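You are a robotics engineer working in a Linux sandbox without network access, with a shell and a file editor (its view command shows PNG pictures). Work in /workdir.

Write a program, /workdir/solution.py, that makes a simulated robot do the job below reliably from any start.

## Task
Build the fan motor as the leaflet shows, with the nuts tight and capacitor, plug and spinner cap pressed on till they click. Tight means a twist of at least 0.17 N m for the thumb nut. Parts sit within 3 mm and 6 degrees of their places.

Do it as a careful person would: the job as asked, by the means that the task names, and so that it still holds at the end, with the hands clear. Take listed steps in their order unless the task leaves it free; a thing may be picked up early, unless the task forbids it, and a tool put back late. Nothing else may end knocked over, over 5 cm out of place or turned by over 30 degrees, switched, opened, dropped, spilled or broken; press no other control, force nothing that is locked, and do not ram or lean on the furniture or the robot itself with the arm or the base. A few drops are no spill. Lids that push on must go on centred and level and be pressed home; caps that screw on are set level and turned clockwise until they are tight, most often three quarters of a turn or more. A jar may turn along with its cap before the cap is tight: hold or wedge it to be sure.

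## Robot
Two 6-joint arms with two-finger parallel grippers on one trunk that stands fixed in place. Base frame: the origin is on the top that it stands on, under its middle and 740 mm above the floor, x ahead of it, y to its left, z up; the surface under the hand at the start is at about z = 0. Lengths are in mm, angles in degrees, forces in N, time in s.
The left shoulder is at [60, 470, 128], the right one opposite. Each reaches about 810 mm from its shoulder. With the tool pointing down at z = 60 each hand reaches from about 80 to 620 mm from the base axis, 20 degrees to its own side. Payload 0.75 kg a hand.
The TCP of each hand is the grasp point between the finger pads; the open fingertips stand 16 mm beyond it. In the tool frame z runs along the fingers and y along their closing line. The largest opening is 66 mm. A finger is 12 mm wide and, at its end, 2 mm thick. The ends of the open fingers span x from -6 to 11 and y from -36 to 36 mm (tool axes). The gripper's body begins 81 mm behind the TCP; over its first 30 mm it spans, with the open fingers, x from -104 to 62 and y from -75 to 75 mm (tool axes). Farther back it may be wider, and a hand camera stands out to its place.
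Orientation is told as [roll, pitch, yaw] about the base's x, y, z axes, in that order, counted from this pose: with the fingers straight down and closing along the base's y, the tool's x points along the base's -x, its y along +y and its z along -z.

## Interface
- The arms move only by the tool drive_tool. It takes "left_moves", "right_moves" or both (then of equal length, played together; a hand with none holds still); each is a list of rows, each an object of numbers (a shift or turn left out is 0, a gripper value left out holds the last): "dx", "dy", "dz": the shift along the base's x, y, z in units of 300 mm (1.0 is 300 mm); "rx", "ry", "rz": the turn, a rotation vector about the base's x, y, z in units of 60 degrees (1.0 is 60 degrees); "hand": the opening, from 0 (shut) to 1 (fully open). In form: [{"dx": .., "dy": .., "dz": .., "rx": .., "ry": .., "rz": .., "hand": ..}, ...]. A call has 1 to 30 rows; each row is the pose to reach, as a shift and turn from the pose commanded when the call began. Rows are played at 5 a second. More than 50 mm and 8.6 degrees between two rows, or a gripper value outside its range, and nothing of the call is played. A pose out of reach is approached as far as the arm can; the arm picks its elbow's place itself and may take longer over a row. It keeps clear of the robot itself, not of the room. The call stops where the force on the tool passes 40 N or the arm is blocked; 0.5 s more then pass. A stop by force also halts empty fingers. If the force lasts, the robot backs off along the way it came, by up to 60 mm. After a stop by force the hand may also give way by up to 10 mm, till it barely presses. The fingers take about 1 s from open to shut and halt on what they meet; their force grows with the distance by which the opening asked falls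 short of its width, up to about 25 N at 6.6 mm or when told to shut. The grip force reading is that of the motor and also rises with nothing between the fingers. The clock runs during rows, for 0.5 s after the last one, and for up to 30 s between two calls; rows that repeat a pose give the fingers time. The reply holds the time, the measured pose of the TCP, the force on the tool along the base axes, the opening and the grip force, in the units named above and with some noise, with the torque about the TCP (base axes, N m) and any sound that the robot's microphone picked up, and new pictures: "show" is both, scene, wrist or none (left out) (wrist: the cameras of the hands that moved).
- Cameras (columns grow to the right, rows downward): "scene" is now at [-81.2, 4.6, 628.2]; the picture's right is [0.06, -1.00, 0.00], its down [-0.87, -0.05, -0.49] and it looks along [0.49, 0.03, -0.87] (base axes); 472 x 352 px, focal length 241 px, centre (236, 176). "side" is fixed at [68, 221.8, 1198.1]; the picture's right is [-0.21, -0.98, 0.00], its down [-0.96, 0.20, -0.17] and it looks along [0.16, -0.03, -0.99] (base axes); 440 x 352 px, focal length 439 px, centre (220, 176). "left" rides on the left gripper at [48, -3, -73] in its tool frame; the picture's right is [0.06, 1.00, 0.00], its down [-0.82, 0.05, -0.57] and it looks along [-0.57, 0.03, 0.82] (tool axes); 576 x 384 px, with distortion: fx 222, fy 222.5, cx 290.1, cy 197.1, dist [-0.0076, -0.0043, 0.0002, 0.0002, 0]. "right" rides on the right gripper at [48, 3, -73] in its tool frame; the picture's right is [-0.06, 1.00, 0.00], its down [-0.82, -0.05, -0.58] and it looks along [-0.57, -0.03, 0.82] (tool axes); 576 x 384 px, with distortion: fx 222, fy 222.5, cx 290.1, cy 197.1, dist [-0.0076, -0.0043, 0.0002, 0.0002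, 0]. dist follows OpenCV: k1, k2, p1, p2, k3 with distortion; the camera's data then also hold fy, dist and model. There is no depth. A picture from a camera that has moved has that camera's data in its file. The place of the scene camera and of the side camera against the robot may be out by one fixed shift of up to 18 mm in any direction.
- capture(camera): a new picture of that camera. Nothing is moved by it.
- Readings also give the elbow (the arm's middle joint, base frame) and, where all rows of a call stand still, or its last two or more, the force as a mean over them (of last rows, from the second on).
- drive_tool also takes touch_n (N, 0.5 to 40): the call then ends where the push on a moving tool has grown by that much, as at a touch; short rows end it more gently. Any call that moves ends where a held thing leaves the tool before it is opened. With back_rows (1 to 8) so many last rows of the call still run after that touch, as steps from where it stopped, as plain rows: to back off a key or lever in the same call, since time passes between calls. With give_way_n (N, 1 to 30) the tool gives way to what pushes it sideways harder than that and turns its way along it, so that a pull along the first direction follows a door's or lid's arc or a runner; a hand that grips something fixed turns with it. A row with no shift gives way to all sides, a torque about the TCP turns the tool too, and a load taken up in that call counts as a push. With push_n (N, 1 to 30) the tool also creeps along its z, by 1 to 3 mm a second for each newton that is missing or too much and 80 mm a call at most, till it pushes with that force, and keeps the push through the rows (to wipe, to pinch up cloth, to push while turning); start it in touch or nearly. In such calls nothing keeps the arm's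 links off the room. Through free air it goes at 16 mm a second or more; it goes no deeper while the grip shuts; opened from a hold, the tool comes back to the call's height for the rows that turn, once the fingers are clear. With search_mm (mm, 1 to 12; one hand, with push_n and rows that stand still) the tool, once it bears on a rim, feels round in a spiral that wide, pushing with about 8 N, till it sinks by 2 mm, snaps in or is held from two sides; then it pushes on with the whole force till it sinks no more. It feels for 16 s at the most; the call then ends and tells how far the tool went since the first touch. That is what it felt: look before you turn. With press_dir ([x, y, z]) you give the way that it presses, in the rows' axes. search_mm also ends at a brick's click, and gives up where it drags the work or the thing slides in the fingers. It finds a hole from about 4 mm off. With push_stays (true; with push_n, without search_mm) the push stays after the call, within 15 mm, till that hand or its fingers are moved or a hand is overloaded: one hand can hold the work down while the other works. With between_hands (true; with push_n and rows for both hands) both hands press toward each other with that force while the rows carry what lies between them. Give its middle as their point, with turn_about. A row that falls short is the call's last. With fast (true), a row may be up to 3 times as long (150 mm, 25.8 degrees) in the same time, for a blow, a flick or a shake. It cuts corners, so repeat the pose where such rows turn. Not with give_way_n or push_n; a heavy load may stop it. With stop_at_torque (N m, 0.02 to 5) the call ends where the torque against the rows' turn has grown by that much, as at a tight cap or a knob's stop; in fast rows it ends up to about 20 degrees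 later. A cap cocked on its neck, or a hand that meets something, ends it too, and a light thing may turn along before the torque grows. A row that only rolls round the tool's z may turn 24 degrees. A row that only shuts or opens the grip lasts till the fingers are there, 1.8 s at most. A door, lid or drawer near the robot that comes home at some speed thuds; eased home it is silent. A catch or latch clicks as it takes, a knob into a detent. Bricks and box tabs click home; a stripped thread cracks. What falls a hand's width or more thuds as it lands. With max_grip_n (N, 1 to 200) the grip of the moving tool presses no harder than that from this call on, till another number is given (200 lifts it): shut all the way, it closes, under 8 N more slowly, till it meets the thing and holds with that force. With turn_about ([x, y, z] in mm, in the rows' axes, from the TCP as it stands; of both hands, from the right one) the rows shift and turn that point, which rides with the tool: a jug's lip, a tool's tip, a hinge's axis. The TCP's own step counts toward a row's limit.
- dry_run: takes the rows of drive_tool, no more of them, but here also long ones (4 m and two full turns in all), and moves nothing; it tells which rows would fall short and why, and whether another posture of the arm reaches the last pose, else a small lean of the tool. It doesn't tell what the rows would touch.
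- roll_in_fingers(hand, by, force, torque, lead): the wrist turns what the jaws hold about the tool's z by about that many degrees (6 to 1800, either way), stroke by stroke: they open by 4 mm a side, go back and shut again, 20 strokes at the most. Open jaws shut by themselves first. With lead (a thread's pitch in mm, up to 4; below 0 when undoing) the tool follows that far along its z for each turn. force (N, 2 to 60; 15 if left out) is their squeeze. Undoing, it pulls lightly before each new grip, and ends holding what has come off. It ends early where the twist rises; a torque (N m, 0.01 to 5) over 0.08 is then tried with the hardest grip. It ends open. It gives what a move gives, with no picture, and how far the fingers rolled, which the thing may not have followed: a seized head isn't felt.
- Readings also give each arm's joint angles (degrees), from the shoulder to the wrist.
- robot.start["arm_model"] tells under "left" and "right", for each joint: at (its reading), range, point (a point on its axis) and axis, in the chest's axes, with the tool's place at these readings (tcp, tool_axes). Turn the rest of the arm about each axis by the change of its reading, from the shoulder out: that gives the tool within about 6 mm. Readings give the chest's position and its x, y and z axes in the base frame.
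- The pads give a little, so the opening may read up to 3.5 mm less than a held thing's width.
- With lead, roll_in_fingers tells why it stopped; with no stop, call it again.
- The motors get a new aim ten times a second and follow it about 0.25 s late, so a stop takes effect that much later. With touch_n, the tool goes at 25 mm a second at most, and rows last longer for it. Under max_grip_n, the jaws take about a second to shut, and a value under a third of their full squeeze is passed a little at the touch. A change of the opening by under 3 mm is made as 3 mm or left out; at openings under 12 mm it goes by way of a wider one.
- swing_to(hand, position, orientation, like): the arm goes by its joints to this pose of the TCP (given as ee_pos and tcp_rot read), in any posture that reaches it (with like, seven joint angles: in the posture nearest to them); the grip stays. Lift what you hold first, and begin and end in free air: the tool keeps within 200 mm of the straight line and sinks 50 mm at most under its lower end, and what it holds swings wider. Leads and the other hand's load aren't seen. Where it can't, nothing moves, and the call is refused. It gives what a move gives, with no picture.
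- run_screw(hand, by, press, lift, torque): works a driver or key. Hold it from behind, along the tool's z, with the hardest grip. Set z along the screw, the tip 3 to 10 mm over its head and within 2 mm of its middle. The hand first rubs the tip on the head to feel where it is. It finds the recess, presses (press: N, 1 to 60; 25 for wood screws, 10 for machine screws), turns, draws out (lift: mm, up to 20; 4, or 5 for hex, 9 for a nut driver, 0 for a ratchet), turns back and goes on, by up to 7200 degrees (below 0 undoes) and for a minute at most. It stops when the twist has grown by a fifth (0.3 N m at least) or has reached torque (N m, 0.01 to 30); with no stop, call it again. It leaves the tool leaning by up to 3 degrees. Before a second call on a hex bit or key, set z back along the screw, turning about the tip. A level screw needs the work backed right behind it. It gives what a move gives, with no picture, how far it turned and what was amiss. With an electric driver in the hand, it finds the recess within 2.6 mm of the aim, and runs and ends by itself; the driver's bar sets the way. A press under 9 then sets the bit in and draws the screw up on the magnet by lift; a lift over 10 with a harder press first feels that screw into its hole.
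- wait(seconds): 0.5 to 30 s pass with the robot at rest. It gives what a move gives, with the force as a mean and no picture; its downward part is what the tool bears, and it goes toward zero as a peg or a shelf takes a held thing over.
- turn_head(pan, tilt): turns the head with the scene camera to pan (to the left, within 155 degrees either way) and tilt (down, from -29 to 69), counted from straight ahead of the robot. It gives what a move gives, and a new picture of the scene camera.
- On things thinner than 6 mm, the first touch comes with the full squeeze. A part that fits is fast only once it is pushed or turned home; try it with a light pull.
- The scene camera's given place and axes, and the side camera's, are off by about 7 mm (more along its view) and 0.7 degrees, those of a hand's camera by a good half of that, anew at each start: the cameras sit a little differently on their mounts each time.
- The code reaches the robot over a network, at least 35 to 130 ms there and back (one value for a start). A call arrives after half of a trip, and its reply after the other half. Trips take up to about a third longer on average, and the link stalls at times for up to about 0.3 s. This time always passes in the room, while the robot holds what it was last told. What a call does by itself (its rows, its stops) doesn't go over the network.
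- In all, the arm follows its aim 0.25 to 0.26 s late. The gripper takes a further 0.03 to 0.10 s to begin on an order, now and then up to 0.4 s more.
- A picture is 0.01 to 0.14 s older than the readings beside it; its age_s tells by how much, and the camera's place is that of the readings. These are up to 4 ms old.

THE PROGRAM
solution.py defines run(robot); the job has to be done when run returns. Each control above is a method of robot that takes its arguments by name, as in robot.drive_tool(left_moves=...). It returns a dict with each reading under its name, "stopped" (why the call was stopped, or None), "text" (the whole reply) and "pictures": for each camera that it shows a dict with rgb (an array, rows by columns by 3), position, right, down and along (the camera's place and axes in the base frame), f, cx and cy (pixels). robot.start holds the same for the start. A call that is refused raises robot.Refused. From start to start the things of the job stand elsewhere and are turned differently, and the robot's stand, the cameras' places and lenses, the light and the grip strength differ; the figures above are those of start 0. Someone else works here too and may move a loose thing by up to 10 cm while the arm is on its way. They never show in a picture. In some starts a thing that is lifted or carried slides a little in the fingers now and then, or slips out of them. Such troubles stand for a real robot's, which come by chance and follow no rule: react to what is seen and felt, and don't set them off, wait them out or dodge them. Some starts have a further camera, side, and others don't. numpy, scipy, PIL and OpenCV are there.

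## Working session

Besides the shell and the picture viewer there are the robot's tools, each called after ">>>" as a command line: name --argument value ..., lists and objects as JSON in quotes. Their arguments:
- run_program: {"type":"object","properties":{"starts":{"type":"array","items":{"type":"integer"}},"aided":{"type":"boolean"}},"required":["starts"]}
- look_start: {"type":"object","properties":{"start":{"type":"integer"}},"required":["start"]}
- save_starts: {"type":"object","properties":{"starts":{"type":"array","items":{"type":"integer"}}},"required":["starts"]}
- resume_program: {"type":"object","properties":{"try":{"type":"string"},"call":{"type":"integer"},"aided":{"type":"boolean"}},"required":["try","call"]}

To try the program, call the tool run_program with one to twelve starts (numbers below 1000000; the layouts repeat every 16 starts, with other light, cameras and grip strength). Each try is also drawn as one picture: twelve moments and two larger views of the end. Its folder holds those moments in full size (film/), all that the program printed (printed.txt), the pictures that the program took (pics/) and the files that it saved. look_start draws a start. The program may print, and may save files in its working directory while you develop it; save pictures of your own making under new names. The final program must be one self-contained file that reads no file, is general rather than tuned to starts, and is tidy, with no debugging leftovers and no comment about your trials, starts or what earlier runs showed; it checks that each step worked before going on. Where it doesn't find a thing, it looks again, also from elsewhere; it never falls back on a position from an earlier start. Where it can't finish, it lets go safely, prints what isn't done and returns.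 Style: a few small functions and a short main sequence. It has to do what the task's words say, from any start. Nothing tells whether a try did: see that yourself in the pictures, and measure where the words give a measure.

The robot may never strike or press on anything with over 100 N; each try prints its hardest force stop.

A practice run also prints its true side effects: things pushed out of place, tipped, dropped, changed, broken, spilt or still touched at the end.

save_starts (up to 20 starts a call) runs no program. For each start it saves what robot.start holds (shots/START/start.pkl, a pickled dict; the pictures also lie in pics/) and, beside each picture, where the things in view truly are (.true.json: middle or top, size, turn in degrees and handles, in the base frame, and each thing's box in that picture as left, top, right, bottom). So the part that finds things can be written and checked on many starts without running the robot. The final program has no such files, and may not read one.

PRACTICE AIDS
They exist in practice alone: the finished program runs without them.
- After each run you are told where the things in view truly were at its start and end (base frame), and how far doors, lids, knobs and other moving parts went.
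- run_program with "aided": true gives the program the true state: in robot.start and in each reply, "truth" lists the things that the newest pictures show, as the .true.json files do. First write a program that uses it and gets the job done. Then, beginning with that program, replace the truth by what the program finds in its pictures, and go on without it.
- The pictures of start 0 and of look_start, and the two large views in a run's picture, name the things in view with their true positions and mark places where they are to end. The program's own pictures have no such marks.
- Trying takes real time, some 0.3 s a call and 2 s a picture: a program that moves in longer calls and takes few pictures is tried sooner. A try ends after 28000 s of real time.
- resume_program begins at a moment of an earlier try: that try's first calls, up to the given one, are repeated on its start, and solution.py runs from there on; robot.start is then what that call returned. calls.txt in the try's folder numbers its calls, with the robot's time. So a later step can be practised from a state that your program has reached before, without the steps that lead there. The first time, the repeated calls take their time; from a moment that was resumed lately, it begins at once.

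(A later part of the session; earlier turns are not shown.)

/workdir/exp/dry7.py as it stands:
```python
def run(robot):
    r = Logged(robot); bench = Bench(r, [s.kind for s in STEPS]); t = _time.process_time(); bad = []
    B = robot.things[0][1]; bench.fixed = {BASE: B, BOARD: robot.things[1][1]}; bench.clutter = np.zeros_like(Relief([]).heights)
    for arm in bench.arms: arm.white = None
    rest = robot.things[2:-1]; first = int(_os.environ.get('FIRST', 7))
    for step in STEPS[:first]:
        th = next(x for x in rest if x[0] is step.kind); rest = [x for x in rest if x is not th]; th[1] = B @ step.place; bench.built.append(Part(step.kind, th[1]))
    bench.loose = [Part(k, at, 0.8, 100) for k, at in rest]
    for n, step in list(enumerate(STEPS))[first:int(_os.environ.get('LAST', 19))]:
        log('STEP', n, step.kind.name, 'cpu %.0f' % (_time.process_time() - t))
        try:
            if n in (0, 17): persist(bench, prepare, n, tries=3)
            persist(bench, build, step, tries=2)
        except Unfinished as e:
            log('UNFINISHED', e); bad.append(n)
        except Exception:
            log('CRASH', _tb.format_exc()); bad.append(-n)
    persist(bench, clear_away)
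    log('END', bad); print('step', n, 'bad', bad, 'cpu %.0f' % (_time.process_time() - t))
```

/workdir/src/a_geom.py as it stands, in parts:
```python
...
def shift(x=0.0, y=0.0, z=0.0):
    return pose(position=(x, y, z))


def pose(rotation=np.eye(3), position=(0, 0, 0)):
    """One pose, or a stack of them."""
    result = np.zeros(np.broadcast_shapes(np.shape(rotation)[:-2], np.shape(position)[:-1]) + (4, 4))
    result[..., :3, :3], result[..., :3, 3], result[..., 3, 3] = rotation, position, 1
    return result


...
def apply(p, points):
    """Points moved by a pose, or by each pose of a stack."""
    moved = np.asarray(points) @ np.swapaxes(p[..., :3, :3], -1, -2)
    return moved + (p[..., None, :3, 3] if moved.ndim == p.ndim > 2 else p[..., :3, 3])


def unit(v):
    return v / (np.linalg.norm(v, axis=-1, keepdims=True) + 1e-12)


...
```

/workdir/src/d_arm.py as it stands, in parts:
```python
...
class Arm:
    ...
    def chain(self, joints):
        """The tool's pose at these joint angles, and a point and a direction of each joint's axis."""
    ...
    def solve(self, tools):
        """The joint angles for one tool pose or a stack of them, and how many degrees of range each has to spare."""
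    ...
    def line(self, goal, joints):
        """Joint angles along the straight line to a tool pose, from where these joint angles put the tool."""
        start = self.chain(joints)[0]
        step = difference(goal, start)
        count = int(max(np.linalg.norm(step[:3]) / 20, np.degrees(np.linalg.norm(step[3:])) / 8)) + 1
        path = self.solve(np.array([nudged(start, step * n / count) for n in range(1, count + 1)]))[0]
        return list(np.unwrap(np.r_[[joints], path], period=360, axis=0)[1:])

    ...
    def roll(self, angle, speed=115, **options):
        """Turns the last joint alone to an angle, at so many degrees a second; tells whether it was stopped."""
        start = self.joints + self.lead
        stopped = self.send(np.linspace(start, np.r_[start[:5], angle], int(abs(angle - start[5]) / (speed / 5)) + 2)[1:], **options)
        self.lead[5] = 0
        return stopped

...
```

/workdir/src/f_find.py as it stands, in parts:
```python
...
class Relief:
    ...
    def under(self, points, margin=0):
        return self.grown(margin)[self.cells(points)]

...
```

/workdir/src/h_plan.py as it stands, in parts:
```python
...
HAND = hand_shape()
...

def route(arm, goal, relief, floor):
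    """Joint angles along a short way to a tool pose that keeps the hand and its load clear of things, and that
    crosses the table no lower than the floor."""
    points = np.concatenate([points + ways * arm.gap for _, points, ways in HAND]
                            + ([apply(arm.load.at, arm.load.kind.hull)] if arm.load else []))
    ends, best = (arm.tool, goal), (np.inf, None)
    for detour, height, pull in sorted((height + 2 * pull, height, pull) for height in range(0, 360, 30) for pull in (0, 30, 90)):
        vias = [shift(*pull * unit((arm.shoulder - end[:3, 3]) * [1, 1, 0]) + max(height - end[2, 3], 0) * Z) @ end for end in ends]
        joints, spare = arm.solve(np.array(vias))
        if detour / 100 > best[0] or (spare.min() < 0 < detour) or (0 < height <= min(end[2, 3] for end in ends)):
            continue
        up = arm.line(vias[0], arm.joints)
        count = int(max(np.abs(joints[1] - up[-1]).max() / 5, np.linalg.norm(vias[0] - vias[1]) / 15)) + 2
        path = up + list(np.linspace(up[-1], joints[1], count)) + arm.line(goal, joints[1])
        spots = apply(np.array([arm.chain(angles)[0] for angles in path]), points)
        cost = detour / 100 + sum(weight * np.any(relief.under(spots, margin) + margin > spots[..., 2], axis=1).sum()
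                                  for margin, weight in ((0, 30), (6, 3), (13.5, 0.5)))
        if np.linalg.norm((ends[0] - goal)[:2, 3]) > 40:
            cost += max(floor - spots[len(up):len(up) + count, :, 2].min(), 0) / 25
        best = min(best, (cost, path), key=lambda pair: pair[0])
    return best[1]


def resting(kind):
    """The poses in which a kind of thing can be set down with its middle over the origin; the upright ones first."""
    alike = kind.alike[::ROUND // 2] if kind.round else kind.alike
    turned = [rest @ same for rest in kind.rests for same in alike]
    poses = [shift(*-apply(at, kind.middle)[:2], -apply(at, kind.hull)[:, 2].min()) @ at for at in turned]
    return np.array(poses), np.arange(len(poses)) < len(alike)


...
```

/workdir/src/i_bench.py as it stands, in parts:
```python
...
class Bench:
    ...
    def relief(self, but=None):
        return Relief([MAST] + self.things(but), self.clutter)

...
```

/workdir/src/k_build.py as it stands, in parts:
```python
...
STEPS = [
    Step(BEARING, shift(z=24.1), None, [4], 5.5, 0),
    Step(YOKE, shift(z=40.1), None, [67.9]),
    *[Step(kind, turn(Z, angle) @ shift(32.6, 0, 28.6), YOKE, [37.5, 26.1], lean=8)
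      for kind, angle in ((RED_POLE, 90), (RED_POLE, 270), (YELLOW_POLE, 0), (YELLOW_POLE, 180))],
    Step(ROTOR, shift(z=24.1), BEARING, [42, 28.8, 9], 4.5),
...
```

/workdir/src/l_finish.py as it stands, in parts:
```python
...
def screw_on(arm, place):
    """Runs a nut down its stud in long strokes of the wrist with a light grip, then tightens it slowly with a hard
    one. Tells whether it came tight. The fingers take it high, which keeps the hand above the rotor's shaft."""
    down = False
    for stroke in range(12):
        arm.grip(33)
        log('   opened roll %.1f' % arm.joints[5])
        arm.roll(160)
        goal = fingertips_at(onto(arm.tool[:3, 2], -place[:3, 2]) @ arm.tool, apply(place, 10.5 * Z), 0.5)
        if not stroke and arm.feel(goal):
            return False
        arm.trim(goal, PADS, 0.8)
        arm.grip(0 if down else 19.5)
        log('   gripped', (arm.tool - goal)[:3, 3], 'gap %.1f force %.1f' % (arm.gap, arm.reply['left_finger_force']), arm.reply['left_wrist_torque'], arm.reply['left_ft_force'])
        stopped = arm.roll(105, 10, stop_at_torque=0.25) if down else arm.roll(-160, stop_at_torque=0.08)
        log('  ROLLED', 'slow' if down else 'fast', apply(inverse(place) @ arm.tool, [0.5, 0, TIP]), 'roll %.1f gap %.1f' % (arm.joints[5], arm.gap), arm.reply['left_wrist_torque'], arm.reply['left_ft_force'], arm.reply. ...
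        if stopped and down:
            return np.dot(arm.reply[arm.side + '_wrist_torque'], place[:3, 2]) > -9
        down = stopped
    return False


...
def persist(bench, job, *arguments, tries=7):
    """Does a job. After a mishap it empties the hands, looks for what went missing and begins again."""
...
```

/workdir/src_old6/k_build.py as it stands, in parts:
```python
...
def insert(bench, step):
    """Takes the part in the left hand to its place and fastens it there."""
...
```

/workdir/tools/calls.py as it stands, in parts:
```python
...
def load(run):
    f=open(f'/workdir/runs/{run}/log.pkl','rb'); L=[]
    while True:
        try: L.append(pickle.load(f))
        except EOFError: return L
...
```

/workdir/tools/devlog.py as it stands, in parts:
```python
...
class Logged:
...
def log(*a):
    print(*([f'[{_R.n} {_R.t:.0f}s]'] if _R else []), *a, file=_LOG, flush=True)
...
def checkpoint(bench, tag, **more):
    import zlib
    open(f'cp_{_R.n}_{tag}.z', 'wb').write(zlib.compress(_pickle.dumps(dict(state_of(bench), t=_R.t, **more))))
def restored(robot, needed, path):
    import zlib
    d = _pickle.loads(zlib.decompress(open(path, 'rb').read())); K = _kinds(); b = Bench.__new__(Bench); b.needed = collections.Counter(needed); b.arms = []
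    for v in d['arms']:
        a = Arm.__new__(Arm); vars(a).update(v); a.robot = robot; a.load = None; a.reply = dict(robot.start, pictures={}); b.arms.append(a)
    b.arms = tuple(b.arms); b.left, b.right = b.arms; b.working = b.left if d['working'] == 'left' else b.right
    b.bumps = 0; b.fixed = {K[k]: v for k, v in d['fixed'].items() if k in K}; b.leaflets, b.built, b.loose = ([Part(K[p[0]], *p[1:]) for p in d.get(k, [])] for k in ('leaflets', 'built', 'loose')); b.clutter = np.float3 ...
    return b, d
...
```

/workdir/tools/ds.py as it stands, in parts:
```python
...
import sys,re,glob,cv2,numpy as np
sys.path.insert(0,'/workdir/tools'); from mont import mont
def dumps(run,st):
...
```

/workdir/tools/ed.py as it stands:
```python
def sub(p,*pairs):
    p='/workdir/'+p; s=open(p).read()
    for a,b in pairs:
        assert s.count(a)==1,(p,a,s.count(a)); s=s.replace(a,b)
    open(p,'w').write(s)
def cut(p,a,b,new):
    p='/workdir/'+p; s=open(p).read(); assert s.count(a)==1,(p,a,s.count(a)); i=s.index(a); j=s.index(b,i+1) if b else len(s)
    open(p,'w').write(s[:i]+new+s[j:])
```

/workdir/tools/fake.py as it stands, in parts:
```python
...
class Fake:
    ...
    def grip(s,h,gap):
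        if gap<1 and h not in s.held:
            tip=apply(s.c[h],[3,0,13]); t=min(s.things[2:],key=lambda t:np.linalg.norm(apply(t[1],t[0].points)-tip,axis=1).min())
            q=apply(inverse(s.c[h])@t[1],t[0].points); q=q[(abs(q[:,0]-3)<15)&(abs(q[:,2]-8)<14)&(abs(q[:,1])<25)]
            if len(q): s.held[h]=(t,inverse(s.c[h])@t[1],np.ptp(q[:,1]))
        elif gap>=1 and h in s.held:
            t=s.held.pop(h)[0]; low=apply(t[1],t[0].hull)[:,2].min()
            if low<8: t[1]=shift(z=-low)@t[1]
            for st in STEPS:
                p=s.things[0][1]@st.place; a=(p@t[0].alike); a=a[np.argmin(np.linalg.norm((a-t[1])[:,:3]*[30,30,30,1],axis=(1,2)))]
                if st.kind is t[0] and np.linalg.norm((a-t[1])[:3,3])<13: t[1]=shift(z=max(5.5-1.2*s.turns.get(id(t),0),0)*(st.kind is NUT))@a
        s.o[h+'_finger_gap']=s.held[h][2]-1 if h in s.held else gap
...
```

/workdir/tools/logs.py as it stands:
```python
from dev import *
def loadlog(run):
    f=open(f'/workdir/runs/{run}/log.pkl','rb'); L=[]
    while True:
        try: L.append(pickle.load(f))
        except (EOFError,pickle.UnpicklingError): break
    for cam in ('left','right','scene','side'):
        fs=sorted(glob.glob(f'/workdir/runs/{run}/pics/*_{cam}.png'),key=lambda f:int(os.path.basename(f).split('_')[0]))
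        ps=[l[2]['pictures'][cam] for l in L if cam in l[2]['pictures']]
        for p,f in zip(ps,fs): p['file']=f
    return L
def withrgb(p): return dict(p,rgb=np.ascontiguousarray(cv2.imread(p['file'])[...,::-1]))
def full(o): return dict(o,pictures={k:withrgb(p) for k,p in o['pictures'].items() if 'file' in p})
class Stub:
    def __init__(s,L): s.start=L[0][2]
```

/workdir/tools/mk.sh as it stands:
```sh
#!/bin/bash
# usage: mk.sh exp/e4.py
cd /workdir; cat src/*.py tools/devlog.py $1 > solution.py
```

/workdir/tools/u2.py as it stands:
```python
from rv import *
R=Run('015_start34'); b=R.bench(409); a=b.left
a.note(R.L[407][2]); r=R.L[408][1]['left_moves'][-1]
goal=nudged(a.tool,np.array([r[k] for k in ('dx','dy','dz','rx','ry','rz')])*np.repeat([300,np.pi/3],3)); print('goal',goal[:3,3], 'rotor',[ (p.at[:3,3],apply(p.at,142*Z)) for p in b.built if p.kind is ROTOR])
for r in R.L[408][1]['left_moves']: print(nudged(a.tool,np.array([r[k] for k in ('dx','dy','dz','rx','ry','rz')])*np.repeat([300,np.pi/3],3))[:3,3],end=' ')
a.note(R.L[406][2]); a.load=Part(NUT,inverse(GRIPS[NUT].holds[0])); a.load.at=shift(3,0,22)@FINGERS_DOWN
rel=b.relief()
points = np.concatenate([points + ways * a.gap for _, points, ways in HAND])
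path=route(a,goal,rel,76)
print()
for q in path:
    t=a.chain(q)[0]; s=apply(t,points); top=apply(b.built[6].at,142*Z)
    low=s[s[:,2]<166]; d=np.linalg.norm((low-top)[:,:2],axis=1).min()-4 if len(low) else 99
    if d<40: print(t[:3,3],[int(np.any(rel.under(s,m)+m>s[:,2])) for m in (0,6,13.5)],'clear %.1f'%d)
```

```bash
cd /workdir; cat > /tmp/p4.py <<'EOF'
import sys; sys.path.insert(0,'/workdir/tools')
from ed import *
cut('src/h_plan.py', 'def route(', 'def resting', '''def via(arm, end, height, pull):
    """The highest tool pose within reach, up to a height, over a spot so many mm nearer the shoulder than a pose."""
    inward = pull * unit((arm.shoulder - end[:3, 3]) * [1, 1, 0])
    rungs = np.array([shift(*inward + up * Z) @ end for up in np.linspace(max(height - end[2, 3], 0), 0, 12)] + [end])
    joints, spare = arm.solve(rungs)
    fine = (spare > 0) & (np.abs(joints[:, 5] - joints[-1, 5]) < 90)
    return rungs[fine.argmax()] if fine.any() else end


def route(arm, goal, relief, floor):
    """Joint angles along a short way to a tool pose that keeps the hand and its load clear of things, and that
    crosses the table no lower than the floor."""
    points = np.concatenate([points + ways * arm.gap for _, points, ways in HAND]
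                            + ([apply(arm.load.at, arm.load.kind.hull)] if arm.load else []))
    ends, best = (arm.tool, goal), (np.inf, None)
    for detour, height, pull in sorted((height + 2 * pull, height, pull) for height in range(0, 360, 30) for pull in (0, 30, 90)):
        if detour / 100 > best[0] or 0 < height <= min(end[2, 3] for end in ends):
            continue
        first, second = (via(arm, end, height, pull) for end in ends)
        up, joints = arm.line(first, arm.joints), arm.solve(second)[0]
        count = int(max(np.abs(joints - up[-1]).max() / 5, np.linalg.norm(first - second) / 15)) + 2
        path = up + list(np.linspace(up[-1], joints, count)) + arm.line(goal, joints)
        spots = apply(np.array([arm.chain(angles)[0] for angles in path]), points)
        cost = detour / 100 + sum(weight * np.any(relief.under(spots, margin) + margin > spots[..., 2], axis=1).sum()
                                  for margin, weight in ((0, 30), (6, 3), (13.5, 0.5)))
        if np.linalg.norm((ends[0] - goal)[:2, 3]) > 40:
            cost += max(floor - spots[len(up):len(up) + count, :, 2].min(), 0) / 25
        best = min(best, (cost, path), key=lambda pair: pair[0])
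    return best[1]


''')
sub('src/l_finish.py', ("arm.roll(160)", "arm.roll(30 if down else 160)"), ("arm.roll(105, 10,", "arm.roll(-25, 10,"))
sub('tools/fake.py', ("if gap<1 and h not in s.held:", "if (gap<1 or abs(gap-19.5)<.01) and h not in s.held:"), ("elif gap>=1 and h in s.held:", "elif gap>=1 and abs(gap-19.5)>.01 and h in s.held:"))
EOF
python3 /tmp/p4.py; python3 tools/u2.py | tail -8;  (FIRST=10 LAST=12 timeout 550 python3 tools/dry.py exp/dry7.py 0; grep -E "STEP|MISHAP|CRASH|UNFIN|Error|ROLLED|SEEN" /tmp/dry0/dev.txt | cut -c1-150) 2>&1 | tail -22
```

```text
goal [310.16 119.6  139.86] rotor [(array([267.96,  79.97,  24.02]), array([265.48,  78.15, 165.98]))]
[284.43  30.1  145.95] [290.49  44.45 145.75] [295.85  59.07 145.24] [300.51  73.94 144.39] [304.45  89.01 143.21] [307.67 104.25 141.7 ] [310.16 119.6  139.86] [310.16 119.6  139.86] [310.16 119.6  139.86] 
[310.16 119.6  157.39] [0, 0, 0] clear 36.7
[310.16 119.6  139.86] [0, 0, 0] clear 29.3
step 11 bad [] cpu 14
calls 93 pics 10 t 185.5000000000002
[0 0s] STEP 10 thumb nut cpu 0
[13 25s]  SEEN thumb nut released at 3.9 [1.32 1.28 1.28] [ 0.08 -0.01  5.28 -0.07 -0.01 -0.41] OFF 
[19 35s]   ROLLED fast [ 0.21  0.12 10.31] roll -159.5 gap 22.2 [0.0, -0.01, 0.01] [-0.3, 0.6, -0.2]  
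[23 43s]   ROLLED fast [ 0.21  0.12 10.31] roll -159.5 gap 22.2 [0.0, -0.01, 0.01] [-0.3, 0.6, -0.2]  
[27 52s]   ROLLED fast [ 0.21  0.12 10.31] roll -159.5 gap 22.2 [0.0, -0.01, 0.01] [-0.3, 0.6, -0.2]  
[31 60s]   ROLLED fast [ 0.21  0.12 10.31] roll -159.5 gap 22.2 [0.0, -0.01, 0.01] [-0.3, 0.6, -0.2]  
[35 69s]   ROLLED fast [ 0.21  0.12 10.31] roll -159.5 gap 22.2 [0.0, -0.01, 0.01] [-0.3, 0.6, -0.2] snap 
[39 77s]   ROLLED fast [ 0.21  0.12 10.31] roll -159.5 gap 22.2 [0.0, -0.01, 0.01] [-0.3, 0.6, -0.2]  
[44 88s]   ROLLED slow [ 0.18  0.19 10.31] roll -24.5 gap 22.0 [0.0, -0.01, 0.01] [-0.3, 0.6, -0.2]  
[46 91s]  SEEN thumb nut released at 0.0 [1.3] [ 0.06 -0.04 -0.03  0.01  0.09 -0.36] sits 
[46 91s] STEP 11 thumb nut cpu 7
[58 114s]  SEEN thumb nut released at 4.0 [1.29 1.29 1.23] [-0.13 -0.02  4.99  0.01  0.02 -0.08] OFF 
[64 124s]   ROLLED fast [ 0.15 -0.34 10.38] roll -159.5 gap 22.0 [0.0, -0.01, 0.01] [-0.3, 0.6, -0.2]  
[68 132s]   ROLLED fast [ 0.15 -0.34 10.38] roll -159.5 gap 22.0 [0.0, -0.01, 0.01] [-0.3, 0.6, -0.2]  
[72 141s]   ROLLED fast [ 0.15 -0.34 10.38] roll -159.5 gap 22.0 [0.0, -0.01, 0.01] [-0.3, 0.6, -0.2]  
[76 149s]   ROLLED fast [ 0.15 -0.34 10.38] roll -159.5 gap 22.0 [0.0, -0.01, 0.01] [-0.3, 0.6, -0.2]  
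[80 158s]   ROLLED fast [ 0.15 -0.34 10.38] roll -159.5 gap 22.0 [0.0, -0.01, 0.01] [-0.3, 0.6, -0.2]  
[84 166s]   ROLLED fast [ 0.15 -0.34 10.38] roll -159.5 gap 22.0 [0.0, -0.01, 0.01] [-0.3, 0.6, -0.2] snap 
[89 177s]   ROLLED slow [ 0.26 -0.29 10.38] roll -24.5 gap 22.2 [0.0, -0.01, 0.01] [-0.3, 0.6, -0.2]  
[91 180s]  SEEN thumb nut released at 0.0 [1.25] [-0.01  0.01 -0.18 -0.01 -0.   -0.03] sits 
```

```bash
cd /workdir; ls runs/015_start32/cp_*; cat > exp/e13.py <<'EOF'

def run(robot):
    r = Logged(robot); bench, d = restored(r, [s.kind for s in STEPS], _glob.glob('/workdir/runs/015_start32/cp_*_s10.z')[0]); t = _time.process_time(); bad = []
    for n, step in list(enumerate(STEPS))[10:12]:
        log('STEP', n, step.kind.name, 'cpu %.0f' % (_time.process_time() - t)); checkpoint(bench, f's{n}')
        try:
            persist(bench, build, step, tries=1)
        except Unfinished as e:
            log('UNFINISHED', e); bad.append(n)
    log('END', bad); checkpoint(bench, 'end'); print('step', n, 'bad', bad, 'cpu %.0f' % (_time.process_time() - t))
EOF
bash tools/mk.sh exp/e13.py
```

```text
runs/015_start32/cp_126_s3.z
runs/015_start32/cp_149_s4.z
runs/015_start32/cp_173_s5.z
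runs/015_start32/cp_217_s6.z
runs/015_start32/cp_265_s7.z
runs/015_start32/cp_291_s8.z
runs/015_start32/cp_333_s9.z
runs/015_start32/cp_351_s10.z
runs/015_start32/cp_376_s11.z
runs/015_start32/cp_397_s12.z
runs/015_start32/cp_425_s13.z
runs/015_start32/cp_484_s14.z
runs/015_start32/cp_567_s15.z
runs/015_start32/cp_61_s0.z
runs/015_start32/cp_641_s16.z
runs/015_start32/cp_686_s17.z
runs/015_start32/cp_81_s1.z
runs/015_start32/cp_967_s18.z
runs/015_start32/cp_99_s2.z
```

>>> resume_program --try "015_start32" --call 351 --aided true

```text
start 32: the program ran to its end; ended at 1141 s after 122 calls; force stops 0; side effects: none; picture: runs/017_start32/film.png
truly, at the start (base frame, mm): motor bearing middle [335.0, -163.0, 17.0], turned -141.0 degrees; stator yoke middle [187.0, 283.0, 13.0], turned 146.0 degrees; red wound pole middle [444.0, 149.0, 26.0], turned -32.0 degrees; yellow wound pole middle [318.0, -324.0, 26.0], turned -176.0 degrees; red wound pole middle [172.0, -84.0, 26.0], turned -23.0 degrees; yellow wound pole middle [159.0, 16.0, 26.0], turned 40.0 degrees; rotor middle [487.0, -215.0, 71.0], turned 118.0 degrees; brass spacer middle [252.0, 72.0, 17.0], turned 73.0 degrees; motor bearing middle [415.0, 72.0, 5.0], turned 11.0 degrees; front end shield middle [401.0, 283.0, 19.0], turned 63.0 degrees; drive collar middle [480.0, -298.0, 5.0], turned -21.0 degrees; fan impeller middle [407.0, 558.0, 13.0], turned 11.0 degrees; thumb nut middle [171.0, 77.0, 8.0], turned 36.0 degrees; thumb nut middle [249.0, 137.0, 18.0], turned 157.0 degrees; thumb nut middle [138.0, 135.0, 8.0], turned -25.0 degrees; thumb nut middle [203.0, 134.0, 8.0], turned 96.0 degrees
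truly, at the end (base frame, mm): motor bearing middle [318.0, 130.0, 89.0], turned -46.0 degrees; stator yoke middle [317.0, 130.0, 53.0], turned -180.0 degrees; red wound pole middle [317.0, 97.0, 54.0], turned -90.0 degrees; yellow wound pole middle [285.0, 130.0, 54.0], turned -180.0 degrees; red wound pole middle [317.0, 163.0, 54.0], turned 90.0 degrees; yellow wound pole middle [350.0, 130.0, 54.0], turned 0.0 degrees; rotor middle [317.0, 130.0, 95.0], turned -128.0 degrees; front end shield middle [318.0, 130.0, 85.0], turned -90.0 degrees; drive collar middle [480.0, -298.0, 5.0], turned -21.0 degrees; fan impeller middle [407.0, 558.0, 13.0], turned 11.0 degrees; thumb nut middle [360.0, 172.0, 104.0], turned 63.0 degrees; thumb nut middle [249.0, 137.0, 18.0], turned 157.0 degrees; thumb nut middle [276.0, 172.0, 104.0], turned -26.0 degrees; thumb nut middle [203.0, 134.0, 8.0], turned 96.0 degrees; fan capacitor middle [136.0, -156.0, 8.0], turned 31.0 degrees; link plug middle [234.0, -279.0, 13.0], turned -90.0 degrees
step 11 bad [] cpu 9
```

```bash
cd /workdir; grep -vE "trim off|base share|refit|plans|fitting" runs/017_start32/dev.txt | sed -E 's/ +/ /g' | cut -c1-210 | head -90
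```

```text
[0 878s] STEP 10 thumb nut cpu 0
[0 878s] plan thumb nut [173.1 76.28 7.21] direct left cost 0.1 lean 0 width 23 tool tilt 0
[7 892s] at grip [ 1.56 0.77 -0.11 -0.32 0.54 0.23] push 0.4
[8 893s] gripped gap 20.3 (width 23.0) force 32.7
[9 895s] hold thumb nut gap 20.3 len 242 [0.57] [-0.67 0.21 0.18 1.74 -1.94 -0.07] TRUE [-1. 0.1 0.7] tilt 0
[11 903s] hold thumb nut gap 20.3 len 241 [0.61] [-0.09 0.09 0.2 -0.56 0.74 -0.08] TRUE [-0.9 1. 0.7] tilt 3
[14 906s] over rim 10.8 [ 0.18 0.49 14.45 -0.14 -0.57 -0.67] push 1.3
[15 908s] dipped 10.8 [-0.27 -0.69 5.61 0.49 0.19 -1.03] push 3.8
[15 908s] PECK thumb nut (0, 0) height 5.6 IN
[17 912s] SEEN thumb nut released at 5.9 [0.87 0.86 0.83] [-0.32 -0.5 5.47 0.17 -0.17 -0.63] OFF TRUE [-0.7 2. -0.3] tilt 0
[18 914s] opened roll -121.1
[23 922s] gripped [ 0.24 -0.88 -0.02] gap 21.3 force 13.0 [0.13, 0.13, -0.01] [1.4, -1.8, 2.6]
[24 926s] ROLLED fast [ 1.61 -0.17 10.58] roll -158.6 gap 20.6 [-0.05, 0.06, 0.05] [2.4, -1.7, 0.2] None TRUE [-1.1 1.4 4.2] tilt 0
[25 927s] opened roll -159.3
[28 933s] gripped [ 0.22 -1.07 0.26] gap 21.0 force 8.5 [-0.11, -0.1, -0.05] [0.8, -0.1, -1.8]
[29 937s] ROLLED fast [ 1.29 -0.24 10.37] roll -158.9 gap 21.0 [0.05, 0.02, 0.01] [4.4, -3.2, 0.3] None TRUE [-1.1 1.4 4.2] tilt 0
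[30 939s] opened roll -159.3
[32 944s] gripped [-0.49 0.12 -0.05] gap 21.0 force 8.7 [0.07, -0.04, -0.02] [-0.4, 0.7, -0.5]
[33 948s] ROLLED fast [ 0.01 0.29 10.36] roll -158.6 gap 21.0 [-0.16, -0.04, 0.0] [2.7, -0.1, -0.8] None TRUE [-1.1 1.4 3.2] tilt 0
[34 949s] opened roll -159.1
[37 955s] gripped [-0.52 0.43 0.5 ] gap 21.0 force 8.7 [0.14, 0.11, -0.01] [2.1, -1.5, -0.7]
[38 959s] ROLLED fast [-0.36 0.54 10.91] roll -159.0 gap 21.0 [-0.14, -0.03, 0.05] [-1.0, 2.4, -0.4] None TRUE [-1.1 1.4 2.2] tilt 0
[39 960s] opened roll -159.7
[41 965s] gripped [-0.32 -0.25 0.7 ] gap 21.0 force 8.4 [-0.1, -0.11, -0.01] [-1.7, 2.2, -0.6]
[42 971s] ROLLED fast [ 0.54 0.22 11.02] roll -158.7 gap 21.0 [0.04, 0.07, 0.02] [1.7, -2.6, -0.1] None TRUE [-1.1 1.4 1.2] tilt 0
[43 972s] opened roll -159.4
[45 977s] gripped [-0.43 0.04 0.79] gap 21.0 force 8.4 [-0.11, 0.04, 0.02] [-0.2, -0.2, 0.2]
[46 981s] ROLLED fast [ 0.02 0.46 11.1 ] roll -158.3 gap 21.0 [-0.06, 0.06, 0.05] [1.2, 0.9, -0.1] None TRUE [-1.1 1.4 0.2] tilt 0
[47 982s] opened roll -159.3
[50 988s] gripped [-0.45 0.25 0.97] gap 21.0 force 8.8 [-0.06, 0.09, -0.02] [1.5, 0.3, -0.1]
[51 992s] STOP stopped in row 14 (left hand): the torque grew by the amount asked; the commanded pose is now the measured one
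[51 992s] ROLLED fast [ 1.13 0.54 12.01] roll -127.1 gap 21.0 [-0.06, -0.08, -0.13] [1.2, -0.7, 0.4] None TRUE [-1.1 1.4 -0.8] tilt 0
[52 994s] opened roll -126.1
[56 999s] gripped [ 0.62 0.07 -0.7 ] gap 21.7 force 32.0 [0.2, 0.02, 0.03] [4.1, -2.8, 0.9]
[57 1006s] STOP stopped in row 20 (left hand): the torque grew by the amount asked; the commanded pose is now the measured one
[57 1006s] ROLLED slow [-0.37 0.66 9.6 ] roll -5.1 gap 20.3 [-0.01, -0.06, -0.06] [-1.5, 1.3, -0.2] None TRUE [-1.1 1.4 -0.8] tilt 0
[59 1008s] SEEN thumb nut released at 0.0 [0.83] [ 0.29 -0.21 -0.39 0.03 0.14 1.47] sits TRUE [-1.4 1.1 -0.1] tilt 0
[59 1008s] STEP 11 thumb nut cpu 4
[59 1008s] plan thumb nut [139.38 134.33 6.25] direct left cost 0.1 lean 0 width 23 tool tilt 0
[65 1022s] at grip [ 0.24 0.76 0.23 -0.42 -0.3 -0.27] push -0.8
[66 1024s] gripped gap 21.7 (width 23.0) force 31.5
[67 1025s] hold thumb nut gap 21.7 len 273 [0.55] [-0.29 0.47 0.64 -0.52 2.43 -0.13] TRUE [-2.4 0.6 0.8] tilt 0
[68 1031s] hold thumb nut gap 21.7 len 268 [0.51] [-0.39 0.36 0.25 -0.7 -1.11 -0.26] TRUE [-2. 1.3 1.5] tilt 3
[71 1034s] over rim 10.8 [ 0.24 -0.04 14.65 -0.42 0.66 0.05] push -1.6
[72 1036s] dipped 10.8 [ 0.08 -0.52 8.15 -0.06 0.03 0.06] push 3.4
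[74 1038s] sunk [-1.05 -1.26 4.66 -0.27 0.4 -0.32] push -5.8
[74 1038s] PECK thumb nut (0, 0) height 4.7 IN
[76 1042s] SEEN thumb nut released at 5.0 [1.05 1.01 1.01] [-0.23 -0.32 4.7 0.27 -0.46 -0.62] OFF TRUE [-1.8 1.1 0.4] tilt 0
[77 1043s] opened roll -22.7
[82 1051s] gripped [-0.61 0.52 -0.63] gap 22.0 force 17.2 [0.1, 0.09, 0.02] [2.8, -3.3, 0.7]
[83 1056s] ROLLED fast [-0.66 -0.94 11.11] roll -158.5 gap 20.6 [-0.01, 0.05, 0.02] [4.6, -6.0, -0.4] None TRUE [-1.5 0.8 4.1] tilt 0
[84 1057s] opened roll -158.9
[89 1065s] gripped [-0.76 1.39 -1.29] gap 21.0 force 8.8 [0.04, 0.23, 0.03] [3.9, -3.1, 0.1]
[90 1070s] ROLLED fast [ 0.07 0.18 10.04] roll -159.7 gap 21.0 [-0.19, -0.11, 0.04] [3.8, -4.7, -0.3] None TRUE [-1.5 0.8 4.1] tilt 0
[91 1071s] opened roll -159.7
[95 1078s] gripped [0.24 0.93 0.59] gap 21.0 force 11.3 [-0.07, 0.0, 0.0] [-2.0, 2.0, 0.6]
[96 1083s] ROLLED fast [ 0.28 0.55 10.3 ] roll -158.9 gap 20.6 [-0.11, -0.03, 0.06] [-3.7, 2.9, 0.1] None TRUE [-1.5 0.8 3.1] tilt 0
[97 1084s] opened roll -159.2
[100 1090s] gripped [ 0.27 0.02 -0.18] gap 21.0 force 10.4 [-0.05, -0.01, -0.02] [2.9, -0.4, 0.5]
[101 1094s] ROLLED fast [-0.04 -0.14 9.73] roll -159.0 gap 20.6 [0.02, 0.04, 0.04] [1.0, -2.2, 0.8] None TRUE [-1.5 0.8 2.1] tilt 0
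[102 1096s] opened roll -159.3
[104 1100s] gripped [-0.03 -0.07 -0.59] gap 21.0 force 8.6 [-0.08, -0.03, -0.05] [0.0, 2.7, 0.1]
[105 1105s] ROLLED fast [-0.04 0.26 9.53] roll -159.1 gap 21.0 [-0.07, 0.0, 0.03] [1.7, -0.3, 0.2] None TRUE [-1.5 0.8 1.1] tilt 0
[106 1106s] opened roll -159.3
[108 1110s] gripped [ 0.28 0.02 -0.58] gap 21.0 force 8.9 [-0.04, 0.08, -0.01] [2.7, -0.8, -0.1]
[109 1115s] ROLLED fast [-0.03 -0.04 9.53] roll -158.4 gap 20.6 [-0.08, 0.01, 0.04] [1.5, 0.6, -0.2] None TRUE [-1.5 0.8 0.1] tilt 0
[110 1116s] opened roll -159.0
[112 1120s] gripped [ 0.17 -0.17 -0.59] gap 20.6 force 8.3 [-0.06, -0.04, -0.02] [1.2, -0.4, 0.4]
[113 1125s] STOP stopped in row 14 (left hand): the torque grew by the amount asked; the commanded pose is now the measured one
[113 1125s] ROLLED fast [-0.27 -1.49 9.94] roll -120.6 gap 21.3 [-0.05, -0.13, -0.16] [1.4, -0.6, 0.7] None TRUE [-1.5 0.8 -0.9] tilt 0
[114 1126s] opened roll -119.0
[119 1132s] gripped [-1.57 0.71 -1.44] gap 21.7 force 31.6 [0.27, -0.02, 0.04] [4.0, -5.6, -0.9]
[120 1138s] STOP stopped in row 19 (left hand): the torque grew by the amount asked; the commanded pose is now the measured one
[120 1138s] ROLLED slow [2.16 1.73 9.32] roll 0.9 gap 20.3 [0.05, -0.05, -0.11] [0.1, 1.0, 0.5] None TRUE [-1.5 0.8 -0.9] tilt 0
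[122 1141s] SEEN thumb nut released at 0.0 [1.04] [ 0.05 -0.15 -0.17 -0.22 -0.19 0.37] sits TRUE [-1.6 0.7 -0.7] tilt 0
[122 1141s] END []
```

```bash
cd /workdir; python3 - <<'EOF'
import sys; sys.path.insert(0,'/workdir/tools')
from logs import *
L=loadlog('017_start32')
for n in list(range(49,60))+list(range(112,123)):
    name,kw,o=L[n]; print(n,{k:(len(v) if isinstance(v,list) else v) for k,v in kw.items()},o.get('left_ee_pos'),o.get('left_tcp_rot'),o.get('left_ft_force'),o.get('left_wrist_torque'),o['left_finger_gap'])
print(L[57][2]['text'][:600])
EOF
```

```text
49 {'left_moves': 2, 'show': 'none'} [360.3, 172.4, 122.9] [-2.5, -1.5, 112.0] [0.6, 0.3, -0.6] [-0.04, -0.02, -0.01] 32.9
50 {'left_moves': 2} [361.1, 173.2, 123.0] [-2.8, -1.6, 112.0] [1.5, 0.3, -0.1] [-0.06, 0.09, -0.02] 21.0
51 {'left_moves': 14, 'stop_at_torque': 0.08} [361.9, 172.7, 123.5] [-2.1, 2.4, -174.2] [1.2, -0.7, 0.4] [-0.06, -0.08, -0.13] 21.0
52 {'left_moves': 2} [361.7, 172.8, 123.4] [-2.1, 2.4, -173.2] [1.1, -0.4, 0.5] [-0.01, -0.02, -0.01] 32.9
53 {'left_moves': 7} [360.9, 172.8, 121.0] [2.8, -1.4, -16.1] [0.2, -0.1, -0.3] [0.0, 0.07, -0.01] 32.9
54 {'left_moves': 2, 'show': 'none'} [362.6, 171.6, 121.5] [2.4, -2.1, -16.0] [3.2, -3.0, 0.4] [0.06, 0.1, 0.03] 32.9
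55 {'left_moves': 2, 'show': 'none'} [362.4, 171.6, 121.3] [2.4, -2.1, -16.0] [1.0, -1.5, -0.1] [-0.01, -0.11, -0.02] 32.9
56 {'left_moves': 2} [362.8, 172.4, 121.3] [2.5, -2.0, -15.9] [4.1, -2.8, 0.9] [0.2, 0.02, 0.03] 21.7
57 {'left_moves': 29, 'stop_at_torque': 0.25} [361.1, 172.6, 121.1] [3.1, 0.0, -52.2] [-1.5, 1.3, -0.2] [-0.01, -0.06, -0.06] 20.3
58 {'left_moves': 2} [361.1, 172.5, 121.1] [3.1, 0.0, -52.0] [-0.8, 0.7, 0.2] [-0.06, -0.1, -0.04] 36.4
59 {'left_moves': 6, 'show': 'wrist'} [359.5, 172.8, 153.3] [3.2, 0.3, -51.4] [0.3, -0.6, -2.5] [-0.08, -0.09, 0.0] 36.4
112 {'left_moves': 2} [278.6, 173.6, 121.7] [-0.9, -1.3, 104.3] [1.2, -0.4, 0.4] [-0.06, -0.04, -0.02] 20.6
113 {'left_moves': 14, 'stop_at_torque': 0.08} [279.6, 173.0, 121.7] [-1.1, 0.6, -175.2] [1.4, -0.6, 0.7] [-0.05, -0.13, -0.16] 21.3
114 {'left_moves': 2} [278.7, 172.7, 121.6] [-0.9, 0.4, -173.4] [0.5, -1.3, -0.7] [0.01, -0.04, -0.03] 33.2
115 {'left_moves': 7} [279.7, 172.9, 120.9] [1.1, -0.2, -23.1] [1.9, -2.3, -0.3] [0.12, 0.03, -0.03] 33.2
116 {'left_moves': 2, 'show': 'none'} [280.0, 172.4, 121.4] [0.9, -0.5, -22.3] [2.4, -3.8, 0.5] [0.08, 0.07, 0.03] 33.2
117 {'left_moves': 2, 'show': 'none'} [279.4, 172.8, 120.1] [0.8, -0.7, -21.9] [1.5, -2.6, 0.0] [-0.05, -0.03, -0.01] 33.2
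118 {'left_moves': 2, 'show': 'none'} [278.3, 174.4, 120.8] [0.8, -0.8, -21.5] [2.3, -4.0, -0.1] [0.13, 0.07, 0.01] 33.2
119 {'left_moves': 2} [277.4, 173.8, 120.8] [0.6, -0.9, -21.5] [4.0, -5.6, -0.9] [0.27, -0.02, 0.04] 21.7
120 {'left_moves': 29, 'stop_at_torque': 0.25} [277.0, 175.2, 121.1] [1.3, -0.2, -54.0] [0.1, 1.0, 0.5] [0.05, -0.05, -0.11] 20.3
121 {'left_moves': 2} [277.0, 175.2, 121.1] [1.3, -0.2, -53.2] [-0.3, -0.4, 1.1] [0.03, 0.06, 0.0] 37.4
122 {'left_moves': 6, 'show': 'wrist'} [273.5, 179.3, 149.0] [1.5, 1.5, -52.6] [0.2, -0.2, -2.6] [-0.12, -0.02, -0.03] 37.4
time_s: 1005.5
left_ee_pos: [361.1, 172.6, 121.1]
left_tcp_rot: [3.1, 0.0, -52.2]
left_ft_force: [-1.5, 1.3, -0.2]
left_wrist_torque: [-0.01, -0.06, -0.06]
left_finger_gap: 20.3
left_finger_force: 31.9
left_joint angles: [46.1, 14.7, 0.0, 91.3, -3.3, 73.7, -5.2]
left_elbow: [153.1, 374.1, 403.0]
right_ee_pos: [247.5, -402.8, 260.6]
right_tcp_rot: [-1.2, 0.1, 18.3]
right_ft_force: [0.0, 0.3, 0.0]
right_wrist_torque: [0.02, -0.07, 0.02]
right_finger_gap: 52.8
right_finger_force: 0.1
right_joint angles: [21.0, -29.8, 0.0, 111.7, -1.3, 98.3, 2.5]
right_elbow: [-30.9, -504.9, 417.9]
left joints all
```

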